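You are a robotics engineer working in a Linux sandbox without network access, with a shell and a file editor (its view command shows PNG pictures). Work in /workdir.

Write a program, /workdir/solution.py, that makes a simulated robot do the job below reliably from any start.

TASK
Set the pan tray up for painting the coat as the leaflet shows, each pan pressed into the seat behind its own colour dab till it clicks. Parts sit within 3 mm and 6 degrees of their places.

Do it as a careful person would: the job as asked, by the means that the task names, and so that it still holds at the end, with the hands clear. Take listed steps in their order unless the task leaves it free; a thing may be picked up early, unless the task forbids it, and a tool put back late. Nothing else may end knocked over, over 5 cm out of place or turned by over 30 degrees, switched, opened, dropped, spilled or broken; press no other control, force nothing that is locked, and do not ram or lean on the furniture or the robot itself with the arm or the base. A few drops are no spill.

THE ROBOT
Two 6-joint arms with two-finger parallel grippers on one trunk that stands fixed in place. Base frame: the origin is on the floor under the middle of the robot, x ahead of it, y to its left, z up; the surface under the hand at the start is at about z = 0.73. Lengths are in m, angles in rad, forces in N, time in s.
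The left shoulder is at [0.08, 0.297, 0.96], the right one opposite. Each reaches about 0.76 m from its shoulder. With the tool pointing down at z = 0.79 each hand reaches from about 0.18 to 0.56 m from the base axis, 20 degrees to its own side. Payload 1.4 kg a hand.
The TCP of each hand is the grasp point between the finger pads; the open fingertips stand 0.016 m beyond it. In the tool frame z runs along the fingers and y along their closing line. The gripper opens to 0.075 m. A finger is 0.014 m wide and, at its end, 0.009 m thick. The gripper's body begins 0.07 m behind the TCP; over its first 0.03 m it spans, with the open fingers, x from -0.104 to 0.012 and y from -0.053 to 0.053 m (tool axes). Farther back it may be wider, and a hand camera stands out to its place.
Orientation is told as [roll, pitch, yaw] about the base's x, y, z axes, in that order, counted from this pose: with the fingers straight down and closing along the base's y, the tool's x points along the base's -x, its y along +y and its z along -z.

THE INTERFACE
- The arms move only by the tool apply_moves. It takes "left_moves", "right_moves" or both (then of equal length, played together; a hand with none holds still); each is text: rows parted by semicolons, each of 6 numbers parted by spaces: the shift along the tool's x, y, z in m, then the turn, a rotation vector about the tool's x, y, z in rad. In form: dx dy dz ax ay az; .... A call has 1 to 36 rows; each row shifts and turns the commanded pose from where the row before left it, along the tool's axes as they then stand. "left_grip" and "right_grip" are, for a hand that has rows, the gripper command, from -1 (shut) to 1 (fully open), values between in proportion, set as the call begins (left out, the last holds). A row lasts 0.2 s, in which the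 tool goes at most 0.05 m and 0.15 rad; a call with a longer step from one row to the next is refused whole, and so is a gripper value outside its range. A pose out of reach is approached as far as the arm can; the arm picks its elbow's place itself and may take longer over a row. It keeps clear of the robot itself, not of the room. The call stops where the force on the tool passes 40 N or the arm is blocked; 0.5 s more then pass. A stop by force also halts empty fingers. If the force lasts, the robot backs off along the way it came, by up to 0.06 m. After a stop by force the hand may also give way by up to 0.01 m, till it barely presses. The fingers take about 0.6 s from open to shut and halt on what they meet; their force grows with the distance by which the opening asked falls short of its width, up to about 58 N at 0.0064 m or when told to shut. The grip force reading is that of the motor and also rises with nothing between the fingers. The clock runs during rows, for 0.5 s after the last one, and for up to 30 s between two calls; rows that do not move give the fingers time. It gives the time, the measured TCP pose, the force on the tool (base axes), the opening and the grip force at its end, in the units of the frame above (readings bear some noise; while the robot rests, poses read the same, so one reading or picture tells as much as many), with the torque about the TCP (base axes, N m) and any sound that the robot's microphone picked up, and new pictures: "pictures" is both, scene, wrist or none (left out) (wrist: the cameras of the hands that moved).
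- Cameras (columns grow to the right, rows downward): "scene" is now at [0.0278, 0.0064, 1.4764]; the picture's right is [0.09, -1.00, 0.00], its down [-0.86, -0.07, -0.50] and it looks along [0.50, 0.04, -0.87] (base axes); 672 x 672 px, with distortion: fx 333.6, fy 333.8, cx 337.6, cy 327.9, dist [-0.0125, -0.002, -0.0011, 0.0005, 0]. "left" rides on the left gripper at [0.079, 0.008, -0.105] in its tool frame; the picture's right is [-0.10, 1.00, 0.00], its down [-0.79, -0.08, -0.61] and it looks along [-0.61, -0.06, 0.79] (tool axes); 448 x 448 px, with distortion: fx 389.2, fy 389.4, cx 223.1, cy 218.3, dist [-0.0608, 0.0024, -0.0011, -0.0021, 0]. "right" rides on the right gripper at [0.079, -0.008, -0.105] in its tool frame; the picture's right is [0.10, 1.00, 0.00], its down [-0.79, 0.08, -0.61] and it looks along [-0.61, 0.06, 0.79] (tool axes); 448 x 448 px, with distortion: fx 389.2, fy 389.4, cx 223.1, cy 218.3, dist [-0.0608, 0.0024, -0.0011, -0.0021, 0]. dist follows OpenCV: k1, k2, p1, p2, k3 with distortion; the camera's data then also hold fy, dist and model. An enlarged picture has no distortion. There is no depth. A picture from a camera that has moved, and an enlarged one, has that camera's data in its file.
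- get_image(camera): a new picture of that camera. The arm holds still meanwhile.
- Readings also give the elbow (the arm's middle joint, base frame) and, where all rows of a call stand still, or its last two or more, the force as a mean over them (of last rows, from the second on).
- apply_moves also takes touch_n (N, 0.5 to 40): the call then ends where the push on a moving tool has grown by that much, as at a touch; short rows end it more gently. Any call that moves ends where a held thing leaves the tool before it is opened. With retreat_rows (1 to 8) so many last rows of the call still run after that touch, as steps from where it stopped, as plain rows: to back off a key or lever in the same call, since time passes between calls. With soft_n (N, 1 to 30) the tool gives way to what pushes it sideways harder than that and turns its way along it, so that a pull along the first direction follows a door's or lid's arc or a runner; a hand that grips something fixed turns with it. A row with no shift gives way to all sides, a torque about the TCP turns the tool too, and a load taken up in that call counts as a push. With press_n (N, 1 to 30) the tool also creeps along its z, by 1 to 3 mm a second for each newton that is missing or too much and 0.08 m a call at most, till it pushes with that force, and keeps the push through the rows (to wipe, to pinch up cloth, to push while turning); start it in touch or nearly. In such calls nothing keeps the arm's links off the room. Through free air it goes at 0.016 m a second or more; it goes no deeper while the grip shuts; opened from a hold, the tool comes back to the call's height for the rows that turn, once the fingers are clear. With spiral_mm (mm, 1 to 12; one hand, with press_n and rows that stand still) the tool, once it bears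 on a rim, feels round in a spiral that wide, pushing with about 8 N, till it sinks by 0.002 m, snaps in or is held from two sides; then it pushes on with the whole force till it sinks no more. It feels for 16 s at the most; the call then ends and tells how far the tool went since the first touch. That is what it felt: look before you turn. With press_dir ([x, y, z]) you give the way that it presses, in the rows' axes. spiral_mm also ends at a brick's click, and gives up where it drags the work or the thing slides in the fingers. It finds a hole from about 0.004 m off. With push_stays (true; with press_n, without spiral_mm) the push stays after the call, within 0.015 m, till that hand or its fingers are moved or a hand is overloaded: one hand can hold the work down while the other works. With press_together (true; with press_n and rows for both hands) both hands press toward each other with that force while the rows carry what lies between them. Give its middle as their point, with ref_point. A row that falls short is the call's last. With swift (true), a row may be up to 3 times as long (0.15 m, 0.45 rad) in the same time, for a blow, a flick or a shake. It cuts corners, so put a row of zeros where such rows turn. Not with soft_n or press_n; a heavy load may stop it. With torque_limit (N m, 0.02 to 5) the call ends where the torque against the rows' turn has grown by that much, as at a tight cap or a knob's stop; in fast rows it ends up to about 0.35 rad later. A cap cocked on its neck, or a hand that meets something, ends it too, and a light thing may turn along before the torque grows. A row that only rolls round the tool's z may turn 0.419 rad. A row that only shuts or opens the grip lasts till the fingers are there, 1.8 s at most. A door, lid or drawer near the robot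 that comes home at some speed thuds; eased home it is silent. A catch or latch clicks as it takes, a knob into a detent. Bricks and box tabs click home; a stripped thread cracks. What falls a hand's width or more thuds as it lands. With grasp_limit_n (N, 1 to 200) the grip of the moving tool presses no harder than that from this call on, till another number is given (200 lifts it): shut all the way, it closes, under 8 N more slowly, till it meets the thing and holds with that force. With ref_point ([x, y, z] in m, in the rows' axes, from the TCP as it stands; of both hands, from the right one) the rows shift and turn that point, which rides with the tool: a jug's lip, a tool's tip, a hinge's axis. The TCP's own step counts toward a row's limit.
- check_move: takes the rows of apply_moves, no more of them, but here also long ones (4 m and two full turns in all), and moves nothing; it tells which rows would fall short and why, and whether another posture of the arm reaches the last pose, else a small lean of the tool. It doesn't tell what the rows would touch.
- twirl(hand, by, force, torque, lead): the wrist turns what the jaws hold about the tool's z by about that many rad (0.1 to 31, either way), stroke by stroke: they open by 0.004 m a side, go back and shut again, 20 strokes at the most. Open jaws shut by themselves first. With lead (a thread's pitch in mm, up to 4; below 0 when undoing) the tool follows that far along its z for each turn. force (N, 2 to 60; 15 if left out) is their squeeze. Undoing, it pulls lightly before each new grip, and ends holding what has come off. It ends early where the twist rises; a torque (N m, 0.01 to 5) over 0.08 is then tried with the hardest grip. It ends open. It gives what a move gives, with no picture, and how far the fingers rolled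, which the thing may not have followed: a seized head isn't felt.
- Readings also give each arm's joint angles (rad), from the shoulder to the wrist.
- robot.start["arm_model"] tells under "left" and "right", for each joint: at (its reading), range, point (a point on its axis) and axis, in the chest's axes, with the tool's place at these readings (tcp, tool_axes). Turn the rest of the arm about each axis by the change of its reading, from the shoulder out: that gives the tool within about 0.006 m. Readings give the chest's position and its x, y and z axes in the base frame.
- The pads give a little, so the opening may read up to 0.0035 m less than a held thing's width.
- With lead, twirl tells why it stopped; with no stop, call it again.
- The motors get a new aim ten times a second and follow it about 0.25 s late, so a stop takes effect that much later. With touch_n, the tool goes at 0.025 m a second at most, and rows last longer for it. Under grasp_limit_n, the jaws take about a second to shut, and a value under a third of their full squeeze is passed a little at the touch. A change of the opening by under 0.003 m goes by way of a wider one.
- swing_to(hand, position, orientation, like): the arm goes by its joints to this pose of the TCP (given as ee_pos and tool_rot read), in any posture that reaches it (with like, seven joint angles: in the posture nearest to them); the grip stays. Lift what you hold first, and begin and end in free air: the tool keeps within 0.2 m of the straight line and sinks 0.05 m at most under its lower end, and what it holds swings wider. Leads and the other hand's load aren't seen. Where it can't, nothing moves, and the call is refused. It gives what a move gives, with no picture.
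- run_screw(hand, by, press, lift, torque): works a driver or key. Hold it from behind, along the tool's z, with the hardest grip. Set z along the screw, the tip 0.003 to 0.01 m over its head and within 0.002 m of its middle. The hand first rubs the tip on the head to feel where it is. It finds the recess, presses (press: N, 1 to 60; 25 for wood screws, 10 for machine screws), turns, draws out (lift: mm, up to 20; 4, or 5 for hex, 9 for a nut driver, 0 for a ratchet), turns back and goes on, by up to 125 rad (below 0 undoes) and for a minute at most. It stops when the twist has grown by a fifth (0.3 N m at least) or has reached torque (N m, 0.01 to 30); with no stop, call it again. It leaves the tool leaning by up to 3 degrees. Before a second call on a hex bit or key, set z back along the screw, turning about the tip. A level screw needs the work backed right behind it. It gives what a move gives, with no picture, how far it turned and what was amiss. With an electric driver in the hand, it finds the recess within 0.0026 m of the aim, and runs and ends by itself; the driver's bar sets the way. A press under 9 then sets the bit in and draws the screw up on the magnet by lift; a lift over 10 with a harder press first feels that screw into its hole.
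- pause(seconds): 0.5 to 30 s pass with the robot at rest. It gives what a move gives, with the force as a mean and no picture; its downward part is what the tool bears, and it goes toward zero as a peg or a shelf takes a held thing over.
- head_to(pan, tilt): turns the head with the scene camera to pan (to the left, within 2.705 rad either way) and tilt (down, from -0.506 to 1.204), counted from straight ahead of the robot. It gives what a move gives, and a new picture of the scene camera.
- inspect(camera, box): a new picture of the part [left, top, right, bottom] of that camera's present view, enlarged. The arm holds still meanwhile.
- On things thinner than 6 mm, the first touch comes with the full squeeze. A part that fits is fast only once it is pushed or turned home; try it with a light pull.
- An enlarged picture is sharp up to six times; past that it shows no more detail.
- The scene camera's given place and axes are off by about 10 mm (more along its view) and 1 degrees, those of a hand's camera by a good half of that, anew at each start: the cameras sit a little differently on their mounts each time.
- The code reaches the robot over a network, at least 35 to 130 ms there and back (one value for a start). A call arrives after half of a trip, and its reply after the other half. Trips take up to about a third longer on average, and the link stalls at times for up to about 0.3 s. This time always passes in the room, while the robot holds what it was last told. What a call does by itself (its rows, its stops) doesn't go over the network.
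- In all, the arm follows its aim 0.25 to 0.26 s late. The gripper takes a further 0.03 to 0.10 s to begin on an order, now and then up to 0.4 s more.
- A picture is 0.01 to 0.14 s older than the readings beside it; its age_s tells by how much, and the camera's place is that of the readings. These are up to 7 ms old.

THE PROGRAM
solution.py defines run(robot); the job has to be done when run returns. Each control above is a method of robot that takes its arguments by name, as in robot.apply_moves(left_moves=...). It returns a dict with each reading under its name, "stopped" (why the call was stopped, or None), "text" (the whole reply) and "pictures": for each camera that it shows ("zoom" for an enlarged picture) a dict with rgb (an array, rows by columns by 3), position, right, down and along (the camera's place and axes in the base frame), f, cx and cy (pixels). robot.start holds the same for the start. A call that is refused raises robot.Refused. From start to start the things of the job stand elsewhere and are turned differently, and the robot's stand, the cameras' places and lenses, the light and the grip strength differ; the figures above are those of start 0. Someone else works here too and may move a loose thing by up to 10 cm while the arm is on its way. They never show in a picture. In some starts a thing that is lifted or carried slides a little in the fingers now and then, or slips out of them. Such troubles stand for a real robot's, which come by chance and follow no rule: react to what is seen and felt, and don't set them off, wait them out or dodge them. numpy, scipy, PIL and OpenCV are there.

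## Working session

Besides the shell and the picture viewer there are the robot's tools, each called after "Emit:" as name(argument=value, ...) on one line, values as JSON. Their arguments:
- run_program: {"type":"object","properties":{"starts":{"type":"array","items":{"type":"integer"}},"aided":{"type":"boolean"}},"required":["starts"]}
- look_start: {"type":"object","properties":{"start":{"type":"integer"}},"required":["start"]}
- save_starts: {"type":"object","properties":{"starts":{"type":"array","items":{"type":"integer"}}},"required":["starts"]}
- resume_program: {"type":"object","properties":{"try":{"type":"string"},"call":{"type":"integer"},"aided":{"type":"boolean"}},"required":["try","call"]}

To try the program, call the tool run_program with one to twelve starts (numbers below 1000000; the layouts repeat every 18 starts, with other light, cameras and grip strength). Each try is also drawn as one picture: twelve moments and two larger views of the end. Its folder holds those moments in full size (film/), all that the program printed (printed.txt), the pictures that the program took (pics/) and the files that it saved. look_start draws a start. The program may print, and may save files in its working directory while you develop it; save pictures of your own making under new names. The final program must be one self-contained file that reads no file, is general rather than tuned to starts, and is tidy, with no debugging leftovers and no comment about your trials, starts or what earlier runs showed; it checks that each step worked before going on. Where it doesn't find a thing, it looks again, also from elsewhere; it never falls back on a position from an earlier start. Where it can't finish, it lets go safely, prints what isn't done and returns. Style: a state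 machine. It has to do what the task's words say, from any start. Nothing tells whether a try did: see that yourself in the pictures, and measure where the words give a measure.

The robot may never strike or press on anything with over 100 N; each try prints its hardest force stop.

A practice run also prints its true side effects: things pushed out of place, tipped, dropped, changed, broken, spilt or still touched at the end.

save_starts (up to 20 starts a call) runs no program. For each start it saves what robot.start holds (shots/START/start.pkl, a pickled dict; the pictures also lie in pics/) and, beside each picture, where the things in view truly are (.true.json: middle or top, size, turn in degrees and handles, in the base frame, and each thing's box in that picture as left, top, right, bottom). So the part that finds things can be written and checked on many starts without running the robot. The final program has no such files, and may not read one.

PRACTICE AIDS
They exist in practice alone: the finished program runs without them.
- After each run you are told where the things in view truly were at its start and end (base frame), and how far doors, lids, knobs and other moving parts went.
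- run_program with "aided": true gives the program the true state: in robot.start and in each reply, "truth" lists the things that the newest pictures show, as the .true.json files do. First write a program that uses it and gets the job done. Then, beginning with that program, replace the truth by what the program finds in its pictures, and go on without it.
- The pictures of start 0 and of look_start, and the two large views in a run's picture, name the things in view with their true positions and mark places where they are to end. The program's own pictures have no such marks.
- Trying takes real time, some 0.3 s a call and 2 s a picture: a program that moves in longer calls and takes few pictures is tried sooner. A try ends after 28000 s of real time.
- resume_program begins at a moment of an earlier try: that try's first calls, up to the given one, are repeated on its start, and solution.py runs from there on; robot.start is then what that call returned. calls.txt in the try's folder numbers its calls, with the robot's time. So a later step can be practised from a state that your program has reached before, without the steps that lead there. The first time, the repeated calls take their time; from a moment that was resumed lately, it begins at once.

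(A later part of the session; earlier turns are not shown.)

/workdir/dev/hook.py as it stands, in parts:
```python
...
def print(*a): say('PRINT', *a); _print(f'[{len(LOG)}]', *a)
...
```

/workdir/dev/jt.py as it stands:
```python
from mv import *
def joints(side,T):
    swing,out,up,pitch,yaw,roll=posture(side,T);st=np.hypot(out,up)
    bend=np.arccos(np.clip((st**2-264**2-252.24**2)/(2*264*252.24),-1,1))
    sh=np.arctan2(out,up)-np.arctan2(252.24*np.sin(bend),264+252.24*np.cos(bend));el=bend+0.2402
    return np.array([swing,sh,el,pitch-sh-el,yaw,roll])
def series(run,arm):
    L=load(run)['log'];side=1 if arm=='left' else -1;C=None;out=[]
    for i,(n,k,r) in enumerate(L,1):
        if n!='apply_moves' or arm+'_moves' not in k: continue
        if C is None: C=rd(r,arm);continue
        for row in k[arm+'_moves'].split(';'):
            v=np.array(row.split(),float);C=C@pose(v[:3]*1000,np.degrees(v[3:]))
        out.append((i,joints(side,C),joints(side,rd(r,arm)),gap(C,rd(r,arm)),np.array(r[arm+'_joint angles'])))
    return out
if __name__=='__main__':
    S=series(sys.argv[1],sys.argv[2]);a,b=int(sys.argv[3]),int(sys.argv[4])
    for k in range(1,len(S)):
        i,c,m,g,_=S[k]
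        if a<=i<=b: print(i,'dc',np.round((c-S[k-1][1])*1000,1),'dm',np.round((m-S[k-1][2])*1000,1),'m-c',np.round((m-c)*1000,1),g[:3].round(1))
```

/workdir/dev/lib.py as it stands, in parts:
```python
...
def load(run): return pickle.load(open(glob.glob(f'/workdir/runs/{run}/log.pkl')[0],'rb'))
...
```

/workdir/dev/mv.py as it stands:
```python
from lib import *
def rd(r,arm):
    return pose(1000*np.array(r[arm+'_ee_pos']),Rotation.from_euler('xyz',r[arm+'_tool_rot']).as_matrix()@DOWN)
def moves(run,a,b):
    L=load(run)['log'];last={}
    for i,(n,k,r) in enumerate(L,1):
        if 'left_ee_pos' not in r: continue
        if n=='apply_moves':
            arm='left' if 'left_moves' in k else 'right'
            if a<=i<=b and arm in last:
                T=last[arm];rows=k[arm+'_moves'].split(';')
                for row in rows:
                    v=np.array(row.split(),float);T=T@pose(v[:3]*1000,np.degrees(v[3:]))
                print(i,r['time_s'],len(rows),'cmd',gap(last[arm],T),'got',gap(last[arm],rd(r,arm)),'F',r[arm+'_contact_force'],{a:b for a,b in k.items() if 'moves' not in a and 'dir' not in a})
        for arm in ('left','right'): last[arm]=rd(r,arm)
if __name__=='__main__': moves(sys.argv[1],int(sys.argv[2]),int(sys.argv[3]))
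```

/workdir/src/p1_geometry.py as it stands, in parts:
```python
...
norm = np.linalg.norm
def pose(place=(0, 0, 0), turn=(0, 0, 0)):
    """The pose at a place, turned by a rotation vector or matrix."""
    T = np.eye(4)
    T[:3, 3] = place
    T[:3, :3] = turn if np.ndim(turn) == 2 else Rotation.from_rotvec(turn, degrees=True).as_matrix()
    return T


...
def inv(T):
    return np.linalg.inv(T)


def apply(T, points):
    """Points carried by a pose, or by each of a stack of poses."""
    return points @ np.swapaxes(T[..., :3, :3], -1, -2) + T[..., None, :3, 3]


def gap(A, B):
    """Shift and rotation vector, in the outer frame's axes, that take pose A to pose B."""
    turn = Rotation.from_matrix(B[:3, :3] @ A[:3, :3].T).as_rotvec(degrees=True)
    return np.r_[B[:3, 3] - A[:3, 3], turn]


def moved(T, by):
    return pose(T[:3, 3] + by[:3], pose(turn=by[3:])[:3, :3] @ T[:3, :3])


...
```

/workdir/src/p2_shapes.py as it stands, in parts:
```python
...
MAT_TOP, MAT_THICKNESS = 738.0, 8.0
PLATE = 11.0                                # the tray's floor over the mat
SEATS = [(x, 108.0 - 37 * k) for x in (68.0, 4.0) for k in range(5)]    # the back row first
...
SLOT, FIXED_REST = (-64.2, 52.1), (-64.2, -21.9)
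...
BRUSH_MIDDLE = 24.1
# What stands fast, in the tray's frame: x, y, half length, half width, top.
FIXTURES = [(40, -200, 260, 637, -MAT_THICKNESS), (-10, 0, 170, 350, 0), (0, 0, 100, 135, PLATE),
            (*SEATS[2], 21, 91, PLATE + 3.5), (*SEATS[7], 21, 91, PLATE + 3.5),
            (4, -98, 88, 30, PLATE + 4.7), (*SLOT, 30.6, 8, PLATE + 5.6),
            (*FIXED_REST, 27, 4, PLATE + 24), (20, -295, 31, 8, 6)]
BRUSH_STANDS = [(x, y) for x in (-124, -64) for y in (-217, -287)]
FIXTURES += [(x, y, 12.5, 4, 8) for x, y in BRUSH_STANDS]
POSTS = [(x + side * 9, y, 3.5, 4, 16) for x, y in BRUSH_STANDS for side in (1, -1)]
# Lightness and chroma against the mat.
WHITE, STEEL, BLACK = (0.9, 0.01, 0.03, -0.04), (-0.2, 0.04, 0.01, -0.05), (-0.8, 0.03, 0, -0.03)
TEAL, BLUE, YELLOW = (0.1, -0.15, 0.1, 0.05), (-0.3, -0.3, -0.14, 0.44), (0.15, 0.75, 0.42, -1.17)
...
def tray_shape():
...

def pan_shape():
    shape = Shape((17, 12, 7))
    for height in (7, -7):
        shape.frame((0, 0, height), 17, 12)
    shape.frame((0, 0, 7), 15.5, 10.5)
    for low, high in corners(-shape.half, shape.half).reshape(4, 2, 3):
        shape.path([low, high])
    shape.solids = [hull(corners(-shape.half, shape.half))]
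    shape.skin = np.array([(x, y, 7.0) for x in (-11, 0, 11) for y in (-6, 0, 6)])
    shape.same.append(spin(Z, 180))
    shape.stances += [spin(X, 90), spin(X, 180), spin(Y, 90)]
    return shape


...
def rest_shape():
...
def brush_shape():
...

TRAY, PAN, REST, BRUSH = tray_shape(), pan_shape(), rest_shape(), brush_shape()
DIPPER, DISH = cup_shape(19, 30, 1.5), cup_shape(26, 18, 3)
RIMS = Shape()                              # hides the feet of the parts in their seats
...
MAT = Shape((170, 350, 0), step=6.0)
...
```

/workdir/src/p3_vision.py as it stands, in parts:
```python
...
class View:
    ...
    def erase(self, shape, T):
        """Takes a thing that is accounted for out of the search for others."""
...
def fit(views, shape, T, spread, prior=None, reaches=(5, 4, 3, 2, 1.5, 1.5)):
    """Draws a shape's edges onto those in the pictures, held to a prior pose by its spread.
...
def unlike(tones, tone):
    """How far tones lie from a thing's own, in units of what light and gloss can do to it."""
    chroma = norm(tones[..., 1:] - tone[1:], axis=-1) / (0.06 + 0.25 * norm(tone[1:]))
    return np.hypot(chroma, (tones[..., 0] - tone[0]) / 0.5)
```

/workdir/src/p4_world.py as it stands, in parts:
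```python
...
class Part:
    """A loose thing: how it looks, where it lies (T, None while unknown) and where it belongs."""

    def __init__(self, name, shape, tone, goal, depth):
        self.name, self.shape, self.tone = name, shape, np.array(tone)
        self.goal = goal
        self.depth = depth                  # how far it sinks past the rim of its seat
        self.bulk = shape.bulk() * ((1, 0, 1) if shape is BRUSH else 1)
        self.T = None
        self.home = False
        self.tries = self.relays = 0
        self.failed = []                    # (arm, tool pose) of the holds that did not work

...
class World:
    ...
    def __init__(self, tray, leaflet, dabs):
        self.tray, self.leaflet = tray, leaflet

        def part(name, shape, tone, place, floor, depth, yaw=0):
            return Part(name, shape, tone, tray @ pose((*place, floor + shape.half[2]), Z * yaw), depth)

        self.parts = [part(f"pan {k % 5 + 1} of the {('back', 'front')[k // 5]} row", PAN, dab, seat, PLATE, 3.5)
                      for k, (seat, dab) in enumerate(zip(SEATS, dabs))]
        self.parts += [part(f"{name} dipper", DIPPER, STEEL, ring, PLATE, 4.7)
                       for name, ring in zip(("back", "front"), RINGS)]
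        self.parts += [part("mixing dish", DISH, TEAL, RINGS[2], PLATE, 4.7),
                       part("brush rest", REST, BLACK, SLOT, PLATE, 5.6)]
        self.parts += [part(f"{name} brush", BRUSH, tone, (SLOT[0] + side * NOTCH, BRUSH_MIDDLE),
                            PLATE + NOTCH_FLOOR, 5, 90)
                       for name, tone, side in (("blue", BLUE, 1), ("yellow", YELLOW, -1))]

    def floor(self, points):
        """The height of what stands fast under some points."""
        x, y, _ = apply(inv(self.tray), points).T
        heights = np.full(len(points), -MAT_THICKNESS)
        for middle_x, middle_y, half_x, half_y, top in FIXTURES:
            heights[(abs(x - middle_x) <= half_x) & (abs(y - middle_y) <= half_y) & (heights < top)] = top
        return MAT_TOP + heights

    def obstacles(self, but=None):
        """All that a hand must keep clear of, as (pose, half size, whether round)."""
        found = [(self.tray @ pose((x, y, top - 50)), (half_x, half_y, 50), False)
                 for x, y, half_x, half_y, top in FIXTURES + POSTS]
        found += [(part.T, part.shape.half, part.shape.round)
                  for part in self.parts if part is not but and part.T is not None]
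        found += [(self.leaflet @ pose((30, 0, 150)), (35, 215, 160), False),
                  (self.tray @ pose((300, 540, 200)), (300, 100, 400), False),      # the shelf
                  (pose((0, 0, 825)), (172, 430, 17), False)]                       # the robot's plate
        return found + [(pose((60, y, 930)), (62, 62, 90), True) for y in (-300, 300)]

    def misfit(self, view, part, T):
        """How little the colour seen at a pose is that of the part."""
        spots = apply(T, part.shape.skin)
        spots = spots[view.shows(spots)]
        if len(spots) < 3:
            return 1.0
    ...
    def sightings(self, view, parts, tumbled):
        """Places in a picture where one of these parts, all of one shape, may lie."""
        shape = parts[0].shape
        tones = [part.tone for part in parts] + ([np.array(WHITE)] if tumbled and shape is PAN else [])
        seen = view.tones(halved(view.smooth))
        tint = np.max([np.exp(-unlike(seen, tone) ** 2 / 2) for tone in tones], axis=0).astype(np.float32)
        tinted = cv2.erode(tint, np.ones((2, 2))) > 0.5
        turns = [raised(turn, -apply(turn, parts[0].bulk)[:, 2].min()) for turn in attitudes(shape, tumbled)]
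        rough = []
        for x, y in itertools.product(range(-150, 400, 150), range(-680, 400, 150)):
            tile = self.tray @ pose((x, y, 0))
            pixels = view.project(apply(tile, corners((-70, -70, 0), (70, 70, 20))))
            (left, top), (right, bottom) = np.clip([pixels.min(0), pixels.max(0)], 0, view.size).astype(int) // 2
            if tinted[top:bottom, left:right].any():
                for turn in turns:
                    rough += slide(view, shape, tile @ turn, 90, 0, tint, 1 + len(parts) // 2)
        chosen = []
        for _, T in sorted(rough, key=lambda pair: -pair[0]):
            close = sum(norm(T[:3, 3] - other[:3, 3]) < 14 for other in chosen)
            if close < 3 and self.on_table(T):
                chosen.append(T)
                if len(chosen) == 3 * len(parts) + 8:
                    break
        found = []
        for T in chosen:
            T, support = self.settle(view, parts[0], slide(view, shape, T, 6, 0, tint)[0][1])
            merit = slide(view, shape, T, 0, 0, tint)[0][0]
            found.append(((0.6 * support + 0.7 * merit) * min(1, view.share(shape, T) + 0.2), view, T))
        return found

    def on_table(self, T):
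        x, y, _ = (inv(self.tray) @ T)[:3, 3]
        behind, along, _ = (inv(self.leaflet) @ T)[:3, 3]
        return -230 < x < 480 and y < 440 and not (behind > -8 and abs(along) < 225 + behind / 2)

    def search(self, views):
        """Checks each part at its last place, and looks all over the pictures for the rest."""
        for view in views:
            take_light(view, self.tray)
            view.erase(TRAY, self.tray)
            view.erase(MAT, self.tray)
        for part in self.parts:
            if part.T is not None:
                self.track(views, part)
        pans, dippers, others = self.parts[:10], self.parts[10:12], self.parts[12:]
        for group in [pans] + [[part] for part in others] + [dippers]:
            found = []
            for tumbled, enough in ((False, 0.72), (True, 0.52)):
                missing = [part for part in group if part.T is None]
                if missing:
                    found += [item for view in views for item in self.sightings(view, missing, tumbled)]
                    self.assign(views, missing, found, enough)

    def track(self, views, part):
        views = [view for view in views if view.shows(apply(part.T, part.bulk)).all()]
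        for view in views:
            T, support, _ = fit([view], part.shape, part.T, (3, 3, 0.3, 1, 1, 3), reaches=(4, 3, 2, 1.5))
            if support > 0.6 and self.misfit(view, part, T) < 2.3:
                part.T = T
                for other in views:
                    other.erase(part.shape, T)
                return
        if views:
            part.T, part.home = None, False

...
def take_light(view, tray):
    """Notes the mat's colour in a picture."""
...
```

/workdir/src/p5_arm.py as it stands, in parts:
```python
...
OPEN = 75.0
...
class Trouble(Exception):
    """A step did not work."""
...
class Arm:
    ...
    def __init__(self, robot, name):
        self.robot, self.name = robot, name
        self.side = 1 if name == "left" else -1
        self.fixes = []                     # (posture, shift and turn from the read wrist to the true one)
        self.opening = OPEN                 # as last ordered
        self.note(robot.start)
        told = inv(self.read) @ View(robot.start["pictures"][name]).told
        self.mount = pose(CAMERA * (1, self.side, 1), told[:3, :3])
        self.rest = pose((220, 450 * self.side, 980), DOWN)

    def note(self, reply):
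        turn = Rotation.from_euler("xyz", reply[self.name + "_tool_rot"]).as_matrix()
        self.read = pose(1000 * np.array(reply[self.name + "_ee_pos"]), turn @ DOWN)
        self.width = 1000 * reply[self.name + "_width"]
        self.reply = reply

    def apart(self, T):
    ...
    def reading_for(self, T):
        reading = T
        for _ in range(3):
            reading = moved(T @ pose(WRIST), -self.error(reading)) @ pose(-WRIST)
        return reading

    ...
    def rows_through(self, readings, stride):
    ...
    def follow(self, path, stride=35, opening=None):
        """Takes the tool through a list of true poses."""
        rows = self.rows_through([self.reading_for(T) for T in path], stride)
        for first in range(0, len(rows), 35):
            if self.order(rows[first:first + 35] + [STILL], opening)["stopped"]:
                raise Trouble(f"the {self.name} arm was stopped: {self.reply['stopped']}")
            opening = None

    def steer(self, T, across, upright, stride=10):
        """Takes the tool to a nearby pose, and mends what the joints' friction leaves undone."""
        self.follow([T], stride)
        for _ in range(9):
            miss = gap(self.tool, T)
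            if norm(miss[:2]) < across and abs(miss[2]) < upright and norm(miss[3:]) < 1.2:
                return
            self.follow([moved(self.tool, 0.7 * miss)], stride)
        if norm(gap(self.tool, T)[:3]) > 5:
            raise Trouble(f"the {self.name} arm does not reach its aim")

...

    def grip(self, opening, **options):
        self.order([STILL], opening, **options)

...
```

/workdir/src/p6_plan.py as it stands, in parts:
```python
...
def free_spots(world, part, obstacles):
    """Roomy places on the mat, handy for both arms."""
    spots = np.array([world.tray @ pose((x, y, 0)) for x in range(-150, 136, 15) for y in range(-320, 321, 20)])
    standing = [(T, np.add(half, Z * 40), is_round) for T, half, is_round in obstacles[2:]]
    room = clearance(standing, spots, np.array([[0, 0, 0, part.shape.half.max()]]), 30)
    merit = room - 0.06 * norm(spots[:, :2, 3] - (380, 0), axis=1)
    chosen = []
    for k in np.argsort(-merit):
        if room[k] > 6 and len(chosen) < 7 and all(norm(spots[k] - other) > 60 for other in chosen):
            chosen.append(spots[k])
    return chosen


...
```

```bash
cd /workdir/dev; python3 jt.py 008_start0 left 11 60 | cut -c1-200
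```

```text
11 dc [ 646.9 -152.7  362.4 -364.7  -18.8  683. ] dm [ 650.3 -123.5  345.2 -353.7  -26.8  690.2] m-c [-5.6 12.7 -1.2  2.9  5.4  1.3] [-2.  -3.3 -4.7]
13 dc [   5.7   42.    47.6 -104.2   23.8  -18. ] dm [   5.    23.5   50.6 -104.8   19.2  -15.4] m-c [-6.2 -5.8  1.9  2.3  0.9  3.9] [ 0.  -2.5  1.9]
14 dc [ 0.3 18.4 -2.8  0.5  4.5 -3. ] dm [ 0.5 22.4 -2.4  1.5  3.7 -7. ] m-c [-6.  -1.8  2.3  3.3  0.  -0.2] [-1.1 -2.5  0.3]
15 dc [-0.2 -4.1 -0.3 -1.   0.8  4.1] dm [-4.8 -0.5 -5.9  1.  -3.5  0.1] m-c [-10.6   1.8  -3.3   5.3  -4.2  -4.1] [-0.1 -3.8  0. ]
16 dc [ 4.6 -3.5  5.5 -1.9  4.3  4. ] dm [ 5.8  0.3  3.7 -2.2  7.4  3.8] m-c [-9.4  5.6 -5.1  4.9 -1.1 -4.3] [-0.  -3.9 -1.1]
18 dc [ -5.6   8.7  23.2 -43.4 -11.7  -3.6] dm [ -3.5   1.4  29.5 -48.8  -7.2   0.2] m-c [-7.4 -1.6  1.2 -0.4  3.4 -0.5] [ 0.3 -3.6  0.4]
19 dc [-2.1  7.1 -6.2  5.4 -4.5 -3.8] dm [ 0.3  2.7 -0.2  2.7  1.5  0.4] m-c [-5.  -6.1  7.3 -3.1  9.5  3.6] [-0.5 -3.5  0.8]
20 dc [-2.4  4.5 -6.1  2.8 -6.  -4.1] dm [ -2.7   9.6 -16.    9.7  -9.1 -10.5] m-c [-5.4 -1.  -2.6  3.7  6.4 -2.7] [ 0.6 -3.3  0.9]
21 dc [ 0.3 -5.1  9.9 -6.9  3.1  6.4] dm [  1.2  -0.7  11.5 -10.8   1.5   9.1] m-c [-4.5  3.4 -1.  -0.1  4.8 -0. ] [-0.  -2.6 -1.1]
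22 dc [0. 0. 0. 0. 0. 0.] dm [ 0.2  0.  -0.   0.   0.   0.2] m-c [-4.3  3.5 -1.1 -0.1  4.9  0.2] [-0.  -2.5 -1.1]
23 dc [ -0.1 -25.8  -9.2  35.   -0.   -0.1] dm [  1.  -18.7  -4.2  31.1   1.   -0.9] m-c [-3.2 10.7  3.9 -4.1  5.9 -0.5] [-2.3 -2.5 -4.9]
25 dc [-409.7  280.2 -614.9  356.5  -64.7 -384.4] dm [-412.3  262.9 -615.   359.9  -59.  -382. ] m-c [-5.8 -6.6  3.9 -0.7 11.6  1.8] [-1.5 -4.4  2.2]
27 dc [ -3.9  10.8  54.3 -72.2 -11.2 -11.1] dm [ -2.7  17.8  39.6 -57.9 -11.5 -11.6] m-c [ -4.6   0.4 -10.8  13.6  11.3   1.4] [-1.3 -3.8  2.4]
28 dc [ -1.6  -6.9  14.5 -14.2   0.2   0.1] dm [ -2.   -3.3  14.2 -18.9  -4.5   0.4] m-c [ -5.    3.9 -11.1   9.    6.6   1.7] [-0.5 -3.4  0.8]
29 dc [ 0.3 -3.7  0.6  4.5  4.8 -0.4] dm [ 0.5 -0.6  0.8 -0.7  1.7 -1.4] m-c [ -4.8   7.  -10.8   3.8   3.5   0.7] [ 0.2 -3.1 -0.7]
30 dc [-0.2 -3.1 -0.3  5.2  3.1  1. ] dm [-0.8 -3.7  6.5 -0.3 -1.1  1.1] m-c [-5.5  6.4 -4.  -1.8 -0.8  0.7] [-0.3 -2.5 -2. ]
32 dc [ -4.9  -9.7  13.6 -14.8  -9.6  -5. ] dm [-1.4 -3.5 10.  -8.4 -0.8 -1.3] m-c [-2.  12.6 -7.6  4.6  8.1  4.3] [-1.7 -1.7 -4. ]
33 dc [-3.5 -6.2  3.6 -6.4 -8.9 -3.6] dm [-3.3 -5.2 10.  -9.5 -1.7 -1.1] m-c [-1.8 13.6 -1.2  1.5 15.3  6.8] [-3.5 -2.1 -6. ]
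34 dc [-0.2 -1.1 -6.3  3.  -7.2 -2.5] dm [ -1.2   1.7 -13.8  10.  -12.6  -8.1] m-c [-2.8 16.4 -8.7  8.5  9.9  1.3] [-3.1 -2.  -5.5]
35 dc [ 1.1 -2.8  7.4 -7.   5.5  5.6] dm [-1.  -1.1  1.7 -1.7 -0.1  1.1] m-c [ -4.9  18.  -14.4  13.8   4.2  -3.3] [-2.9 -2.4 -4.9]
37 dc [  5.3  16.2 -36.4  41.8  13.8   3.5] dm [  3.6   2.7 -22.5  27.9  10.3   8.1] m-c [-6.6  4.6 -0.5 -0.2  0.8  1.3] [-1.7 -2.9 -2. ]
38 dc [  1.7  13.8 -14.4  14.1   3.5  -4.5] dm [  0.7   8.7 -17.6  13.8   1.6  -5.5] m-c [-7.7 -0.5 -3.7 -0.5 -1.1  0.3] [ 0.1 -3.8  1.1]
39 dc [1.1 5.1 3.2 0.3 1.8 1. ] dm [ 1.4  8.7 -1.1  6.3  2.6  1.7] m-c [-7.4  3.1 -8.   5.4 -0.3  1. ] [-0.5 -3.5  0.5]
40 dc [-0.3 -3.6  4.3 -5.9 -0.8 -0.7] dm [ 0.   0.7  3.1 -5.4  1.6  0.1] m-c [-7.1  7.4 -9.1  5.9  2.1  1.8] [-1.1 -3.5 -1.2]
42 dc [  8.4  35.8 -71.9  59.9  18.3   6.7] dm [  7.8  24.1 -57.9  49.2  14.7   3.2] m-c [-7.7 -4.4  4.8 -4.8 -1.6 -1.7] [-0.7 -3.5  0.8]
43 dc [  0.6  12.3 -14.9  11.2   3.5   3.5] dm [ -0.5  17.5 -22.9  16.2  -1.   -0.9] m-c [-8.8  0.8 -3.1  0.1 -6.  -6.1] [-0.3 -3.6  0.3]
44 dc [ 1.1 -5.2  7.9 -4.8  4.5  4.4] dm [ 2.3  0.2 -1.   1.5 10.8  9.3] m-c [ -7.5   6.3 -12.1   6.5   0.3  -1.2] [-0.3 -3.8 -0. ]
45 dc [-1.2 -5.4  8.9 -6.4 -6.3 -4.9] dm [ 1.  -1.1  9.2 -6.9 -0.6  1. ] m-c [ -5.3  10.6 -11.7   6.    6.1   4.7] [-0.9 -3.2 -2.1]
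47 dc [-2.5 -5.2  1.1 -0.1 -3.6 -4.6] dm [ -1.   -5.7  13.5 -14.5  -2.   -7.7] m-c [-3.8 10.1  0.7 -8.4  7.7  1.6] [-1.  -2.9 -4.9]
48 dc [ -1.5   0.6 -12.6  14.4  -1.6   3. ] dm [ -1.4   3.3 -21.7  25.5  -3.    0.3] m-c [-3.7 12.8 -8.4  2.7  6.3 -1. ] [-1.3 -2.6 -3.9]
49 dc [ -0.   -2.8   9.2 -11.2   1.4   2.8] dm [-1.2 -2.2  6.  -7.9 -0.7  3.9] m-c [ -4.8  13.5 -11.6   6.    4.2   0.1] [-1.3 -2.7 -3.5]
50 dc [ 1.1 -0.7  3.2 -3.3  2.1 -1.2] dm [  2.8  -5.6  19.7 -13.1   3.7   1.8] m-c [-3.1  8.5  4.9 -3.8  5.7  3.1] [-2.8 -1.5 -5.1]
52 dc [-2.6  2.4 -9.4  0.9 -3.5 -2.1] dm [ -3.   -2.1 -18.4   7.6  -2.2  -2.5] m-c [-3.6  4.1 -4.1  2.9  7.1  2.8] [-1.1 -2.6 -0.9]
53 dc [ 0.5  4.4  9.  -6.7 -1.3  0.3] dm [  0.4   1.8  18.7 -12.2   0.3  -0.9] m-c [-3.7  1.4  5.7 -2.6  8.7  1.5] [-2.4 -2.5 -2. ]
54 dc [ 0.1  2.7 -9.7  5.5 -1.7  1.3] dm [ -1.5   3.7 -16.5   9.7  -3.9   1.5] m-c [-5.3  2.5 -1.1  1.6  6.5  1.8] [-1.7 -3.2 -0.8]
55 dc [ 1.6 -1.1  6.9 -4.3  2.2 -0.3] dm [ 1.1 -1.4 -1.6  0.1 -1.  -0.8] m-c [-5.8  2.2 -9.6  6.   3.4  1.3] [-0.1 -3.5  1.3]
57 dc [-2.1  2.9  4.1 -0.4 -1.6 -2.8] dm [ 0.2  0.4 11.9 -4.1  0.3 -1.1] m-c [-3.5 -0.3 -1.7  2.4  5.3  3. ] [-0.8 -2.3  0.6]
58 dc [-2.3  2.5 -7.8  3.6 -1.9 -1.7] dm [-0.6  1.9 -5.9  3.4  1.8 -0.6] m-c [-1.7 -0.8  0.2  2.2  9.   4.1] [-1.2 -1.9  0.4]
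59 dc [-1.7  0.6 -2.   0.3 -3.7 -1.1] dm [ -2.9   8.  -17.8   8.5  -5.8  -0.9] m-c [ -2.9   6.6 -15.6  10.3   7.    4.4] [ 0.2 -2.6  0.7]
60 dc [ 1.2 -7.4 15.6 -8.1  2.  -0.3] dm [-0.4 -3.2 13.4 -6.7 -1.1 -0.5] m-c [ -4.5  10.7 -17.8  11.7   3.9   4.1] [-0.3 -2.7 -0.7]
```

```bash
cd /workdir; python3 - <<'E'
import re
def sub(f,a,b):
    s=open(f).read(); assert s.count(a)==1,(f,a,s.count(a)); open(f,'w').write(s.replace(a,b))
f='src/p2_shapes.py'
sub(f,'''def pan_shape():''','''def pan_shape(painted):''')
sub(f,'''    shape.frame((0, 0, 7), 15.5, 10.5)
''','''    if painted:
        shape.frame((0, 0, 7), 15.55, 10.55)
''')
sub(f,'''TRAY, PAN, REST, BRUSH = tray_shape(), pan_shape(), rest_shape(), brush_shape()
''','''TRAY, REST, BRUSH = tray_shape(), rest_shape(), brush_shape()
PAN, BLANK_PAN = pan_shape(True), pan_shape(False)      # white paint makes no edge in its pan
''')
sub(f,'''# What stands fast, in the tray's frame: x, y, half length, half width, top.
FIXTURES = [(40, -200, 260, 637, -MAT_THICKNESS), (-10, 0, 170, 350, 0), (0, 0, 100, 135, PLATE),
            (*SEATS[2], 21, 91, PLATE + 3.5), (*SEATS[7], 21, 91, PLATE + 3.5),
            (4, -98, 88, 30, PLATE + 4.7), (*SLOT, 30.6, 8, PLATE + 5.6),
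            (*FIXED_REST, 27, 4, PLATE + 24), (20, -295, 31, 8, 6)]
BRUSH_STANDS = [(x, y) for x in (-124, -64) for y in (-217, -287)]
FIXTURES += [(x, y, 12.5, 4, 8) for x, y in BRUSH_STANDS]
''','''# Blocks in the frame of the tray or the mat: x, y, half length, half width, top.
ON_TRAY = [(0, 0, 100, 135, PLATE), (*SEATS[2], 21, 91, PLATE + 3.5), (*SEATS[7], 21, 91, PLATE + 3.5),
           (4, -98, 88, 30, PLATE + 4.7), (*SLOT, 30.6, 8, PLATE + 5.6), (*FIXED_REST, 27, 4, PLATE + 24)]
BRUSH_STANDS = [(x, y) for x in (-124, -64) for y in (-217, -287)]
ON_MAT = [(40, -200, 260, 637, -MAT_THICKNESS), (-10, 0, 170, 350, 0), (20, -295, 31, 8, 6)]
ON_MAT += [(x, y, 12.5, 4, 8) for x, y in BRUSH_STANDS]
''')
f='src/p4_world.py'
sub(f,'''    def __init__(self, name, shape, tone, goal, depth):
        self.name, self.shape, self.tone = name, shape, np.array(tone)
        self.goal = goal
''','''    def __init__(self, name, shape, tone, seat, depth):
        self.name, self.shape, self.tone = name, shape, np.array(tone)
        self.look = BLANK_PAN if shape is PAN and unlike(self.tone, np.array(WHITE)) < 1.5 else shape
        self.seat = seat                    # its place in the tray's frame
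        self.goal = None                    # and in the world
''')
sub(f,'''        self.home = False
''','''        self.home = self.clicked = False
''')
sub(f,'''        self.tray, self.leaflet = tray, leaflet

        def part(name, shape, tone, place, floor, depth, yaw=0):
            return Part(name, shape, tone, tray @ pose((*place, floor + shape.half[2]), Z * yaw), depth)
''','''        self.mat, self.tray, self.leaflet = tray, None, leaflet

        def part(name, shape, tone, place, floor, depth, yaw=0):
            return Part(name, shape, tone, pose((*place, floor + shape.half[2]), Z * yaw), depth)
''')
sub(f,'''                       for name, tone, side in (("blue", BLUE, 1), ("yellow", YELLOW, -1))]

    def floor(self, points):
        """The height of what stands fast under some points."""
        x, y, _ = apply(inv(self.tray), points).T
        heights = np.full(len(points), -MAT_THICKNESS)
        for middle_x, middle_y, half_x, half_y, top in FIXTURES:
            heights[(abs(x - middle_x) <= half_x) & (abs(y - middle_y) <= half_y) & (heights < top)] = top
        return MAT_TOP + heights

    def obstacles(self, but=None):
        """All that a hand must keep clear of, as (pose, half size, whether round)."""
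        found = [(self.tray @ pose((x, y, top - 50)), (half_x, half_y, 50), False)
                 for x, y, half_x, half_y, top in FIXTURES + POSTS]
''','''                       for name, tone, side in (("blue", BLUE, 1), ("yellow", YELLOW, -1))]
        self.put_tray(tray)

    def put_tray(self, tray):
        """Notes where the tray is, with the seats and what sits in them."""
        self.tray = tray
        for part in self.parts:
            part.goal = tray @ part.seat
            if part.home:
                part.T = part.goal

    def floor(self, points):
        """The height of the table, the mat or the tray under some points."""
        heights = np.full(len(points), -MAT_THICKNESS)
        for frame, blocks in ((self.mat, ON_MAT), (self.tray, ON_TRAY)):
            x, y, _ = apply(inv(frame), points).T
            for middle_x, middle_y, half_x, half_y, top in blocks:
                heights[(abs(x - middle_x) <= half_x) & (abs(y - middle_y) <= half_y) & (heights < top)] = top
        return MAT_TOP + heights

    def obstacles(self, but=None):
        """All that a hand must keep clear of, as (pose, half size, whether round); table and mat come first."""
        found = [(frame @ pose((x, y, top - 50)), (half_x, half_y, 50), False)
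                 for frame, blocks in ((self.mat, ON_MAT + POSTS), (self.tray, ON_TRAY))
                 for x, y, half_x, half_y, top in blocks]
''')
sub(f,'''(self.tray @ pose((300, 540, 200))''','''(self.mat @ pose((300, 540, 200))''')
sub(f,'''            tile = self.tray @ pose((x, y, 0))''','''            tile = self.mat @ pose((x, y, 0))''')
sub(f,'''        x, y, _ = (inv(self.tray) @ T)[:3, 3]
        behind''','''        x, y, _ = (inv(self.mat) @ T)[:3, 3]
        behind''')
sub(f,'''            take_light(view, self.tray)
            view.erase(TRAY, self.tray)
            view.erase(MAT, self.tray)
        for part in self.parts:
            if part.T is not None:
                self.track(views, part)
''','''            take_light(view, self.mat)
            view.erase(TRAY, self.tray)
            view.erase(MAT, self.mat)
        for part in self.parts:
            if part.T is not None and not part.clicked:
                self.track(views, part)
        for view, part in itertools.product(views, self.parts):
            if part.T is not None:
                view.erase(part.shape, part.T)
''')
sub(f,'''            T, support, _ = fit([view], part.shape, part.T, (3, 3, 0.3, 1, 1, 3), reaches=(4, 3, 2, 1.5))
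            if support > 0.6 and self.misfit(view, part, T) < 2.3:
                part.T = T
                for other in views:
                    other.erase(part.shape, T)
                return
''','''            T, support, _ = fit([view], part.look, part.T, (3, 3, 0.3, 1, 1, 3), reaches=(4, 3, 2, 1.5))
            if support > 0.6 and self.misfit(view, part, T) < 2.3:
                part.T = T
                return
''')
sub('src/p6_plan.py','''world.tray @ pose((x, y, 0)) for x in''','''world.mat @ pose((x, y, 0)) for x in''')
f='src/p5_arm.py'
s=open(f).read()
a=s.index('    def steer(self');b=s.index('    def grip(self')
s=s[:a]+'''    def nudge(self, by):
        """A small move. What the soft joints leave undone of it adds to the command's lead."""
        before, lead = self.tool, self.lead
        self.follow([moved(before, by)], 10)
        self.lead = lead + by - gap(before, self.tool)

    def relax(self):
        """Takes the command's lead back, so that the hand bears on nothing."""
        if norm(self.lead[:3]) > 4:
            self.follow([moved(self.tool, -self.lead)], 10)

    def steer(self, T, across, upright):
        """Takes the tool to a nearby pose, and mends what the joints' friction leaves undone."""
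        for step in range(14):
            miss = gap(self.tool, T)
            if norm(miss[:2]) < across and abs(miss[2]) < upright and norm(miss[3:]) < 1.2:
                return
            if norm(self.lead[:3]) > 18:
                break
            self.nudge(miss * (0.55 if norm(miss[:3]) < 5 else 0.9))
            across, upright = across + 0.03 * step, upright + 0.03 * step
        if norm(gap(self.tool, T)[:3]) > 4:
            raise Trouble(f"the {self.name} hand does not get to its aim")

    def sink(self, T, lead, force):
        """Lowers the tool along the plumb line of a pose till something clicks or bears it."""
        for _ in range(30):
            bears = -self.lead[2] > lead or self.reply[self.name + "_contact_force"][2] > force
            if self.clicked or bears:
                return
            by = 0.55 * gap(self.tool, T)
            by[2] = -2.0 if self.lead[2] > -9 else -3.0
            self.nudge(by)

'''+s[b:]
s=s.replace('''        self.opening = OPEN                 # as last ordered
''','''        self.opening = OPEN                 # as last ordered
        self.lead = np.zeros(6)             # how far small moves have put the command ahead of the tool
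        self.clicked = False
''')
s=s.replace('''        self.reply = reply
''','''        self.clicked |= "snap" in reply.get("text", "").partition("heard")[2]
        self.reply = reply
''')
s=s.replace('''        rows = self.rows_through([self.reading_for(T) for T in path], stride)
''','''        rows = self.rows_through([self.reading_for(T) for T in path], stride)
        self.lead = np.zeros(6)
''')
open(f,'w').write(s)
E
grep -n "heard" runs/0*/log.pkl | head -2; python3 - <<'E'
import pickle
D=pickle.load(open('/workdir/runs/008_start0/log.pkl','rb'))
print(D['log'][60][2]['text']); print(D['log'][60][2].keys())
E
cat dev/t5.py dev/t1.py
```

```text
time_s: 103.8
left_ee_pos: [0.5141, 0.1388, 0.771]
left_tool_rot: [0.023, -0.131, -0.04]
left_contact_force: [-1.4, 0.8, 7.4]
left_mean force: [0.0, -0.13, 5.49]
left_ft_torque: [-0.06, -0.29, 0.02]
left_width: 0.0224
left_finger_force: 58.1
left_joint angles: [0.335, 1.079, 0.0, 1.014, 0.93, 1.632, 0.295]
left_elbow: [0.2974, 0.2178, 1.0838]
right_ee_pos: [0.2136, -0.4464, 0.9836]
right_tool_rot: [-0.024, -0.04, 0.021]
right_contact_force: [1.1, -0.6, 0.1]
right_mean force: [0.33, -0.13, -0.11]
right_ft_torque: [-0.02, -0.02, 0.0]
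right_width: 0.075
right_finger_force: 0.1
right_joint angles: [-0.637, -0.145, 0.0, 1.939, 1.3, 1.566, -0.656]
right_elbow: [0.0407, -0.288, 1.219]
left joints allow a turn about the tool's z of: [2.443, -1.745]
chest position: [-0.0001, -0.0, 0.9599]
chest axes: [[1.0, 0.0, 0.0002], [0.0, 1.0, 0.0], [-0.0002, 0.0, 1.0]]
head pan, tilt: [0.002, 1.052]
heard: snap
dict_keys(['stopped', 'text', 'time_s', 'left_ee_pos', 'left_tool_rot', 'left_contact_force', 'left_mean force', 'left_ft_torque', 'left_width', 'left_finger_force', 'left_joint angles', 'left_elbow', 'right_ee_pos', 'right_tool_rot', 'right_contact_force', 'right_mean force', 'right_ft_torque', 'right_width', 'right_finger_force', 'right_joint angles', 'right_elbow', "left joints allow a turn about the tool's z of", 'chest position', 'chest axes', 'head pan, tilt', 'heard', 'pictures'])
from t1 import *
class FR: pass
def true_world(s):
    log,tr=survey(s);TR=pose(np.r_[np.array(tr['pan tray'][0]['centre'][:2])*1000,738])
    _,leaf,Ts=pickle.load(open(f'/tmp/world{s}.pkl','rb'))
    w=World(TR,leaf,[WHITE]*10)
    for i,p in enumerate(w.parts):
        t=tr[truename(i,p)][1 if i==11 else 0];p.T=truthpose(t)
        if 3<t['tilt']<60:
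            tips=pose(p.T[:3,3])@TIPS@pose(turn=p.T[:3,:3]);tips=tips[abs(tilt(tips)-t['tilt'])<2.1];p.T=tips[w.rise(p,tips).argmin()]
    r=FR();r.start=log[0][2]
    return w,[Arm(r,'left'),Arm(r,'right')]
def desc(leg):
    a,b=leg.start@leg.hold,leg.end@leg.hold
    return f"{leg.arm.name[0]} c{leg.cost:.1f} w{leg.width:.0f}/{leg.opening:.0f} lean {180-tilt(a):.0f} slack {slack(posture(leg.arm.side,a)):.0f},{slack(posture(leg.arm.side,b)):.0f}"+('' if leg.last else f' via {leg.end[:2,3].round(0)}')
if __name__=='__main__':
  for s in map(int,sys.argv[1:]):
    w,arms=true_world(s);print('L',s,w.tray[:2,3]);t0=time.time();out=[]
    for i,p in enumerate(w.parts):
        o=f'{i}:'
        for k in range(3):
            leg=plan_leg(w,arms,p)
            if leg is None: o+=f' NONE {p.T[:3,3]}';break
            o+=' ['+desc(leg)+']';p.T=leg.end;p.relays+=1
            if leg.last: break
        p.T=p.goal
        if 'via' in o or 'NONE' in o or leg.cost>7 or len(sys.argv)==2: print('  ',o,flush=True)
    print('  t',round(time.time()-t0,1))
from c4 import *
cams=pickle.load(open('cams.pkl','rb'))
NAMES=['white','lemon yellow','chestnut orange','crimson red','rose pink','violet','ultramarine blue','olive green','umber brown','black']
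def truename(i,p): return NAMES[i]+' pan' if i<10 else ['steel dipper','steel dipper','mixing dish','black brush rest','blue sable brush','yellow sable brush'][i-10]
def truthpose(t):
    return pose(np.array(t['centre'])*1000,Z*(90 if 'sable' in t['name'] else t['yaw']+90))
def world_for(s):
    log,tr=survey(s);TR=pose(np.r_[np.array(tr['pan tray'][0]['centre'][:2])*1000,738])
    vs=[View(log[i][2]['pictures']['zoom'],cams[s]) for i in (3,4)]
    w=World(TR,find_leaflet(vs,TR),[WHITE]*10);take_light(vs[0],TR);w=World(TR,w.leaflet,read_dabs(vs[0],TR))
    return log,tr,vs,w
if __name__=='__main__':
  ims=[]
  for s in map(int,sys.argv[1:]):
    t0=time.time();log,tr,vs,w=world_for(s)
    v0=View(log[2][2]['pictures']['scene']);T=find_tray(v0);t1=time.time()
    w.search(vs)
    L=inv(w.tray)@w.leaflet
    out=f'{s} t {t1-t0:.1f} {time.time()-t1:.1f} tray {None if T is None else gap(w.tray,T).round(0)} leaf {L[:3,3].round(0)} {Rotation.from_matrix(L[:3,:3]).as_euler("xyz",degrees=True).round(0)}'
    errs=[]
    for i,p in enumerate(w.parts):
        if p.T is None: out+=f'\n    MISSING {p.name}';continue
        t=min(tr[truename(i,p)],key=lambda t:norm(truthpose(t)[:3,3]-p.T[:3,3]));g=gap(likest(p.shape,truthpose(t),p.T),p.T);tt=t['tilt']%90
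        errs.append(norm(g[:3]))
        if norm(g[:3])>3 or abs(g[5])>5 or abs(tilt(p.T)-tt)>3: out+=f'\n    {p.name} {g.round(1)} tilt {tilt(p.T):.0f} true {tt}'
    print(out,'max',np.round(max(errs),1),flush=True)
    pickle.dump((w.tray,w.leaflet,[p.T for p in w.parts]),open(f'/tmp/world{s}.pkl','wb'))
    ims+=[draw(v,[(p.shape,p.T) for p in w.parts if p.T is not None]+[(LEAFLET,w.leaflet)]) for v in vs]
  mont(ims[:4],'/tmp/a.png',2,800)grep: runs/008_start0/log.pkl: binary file matches
```

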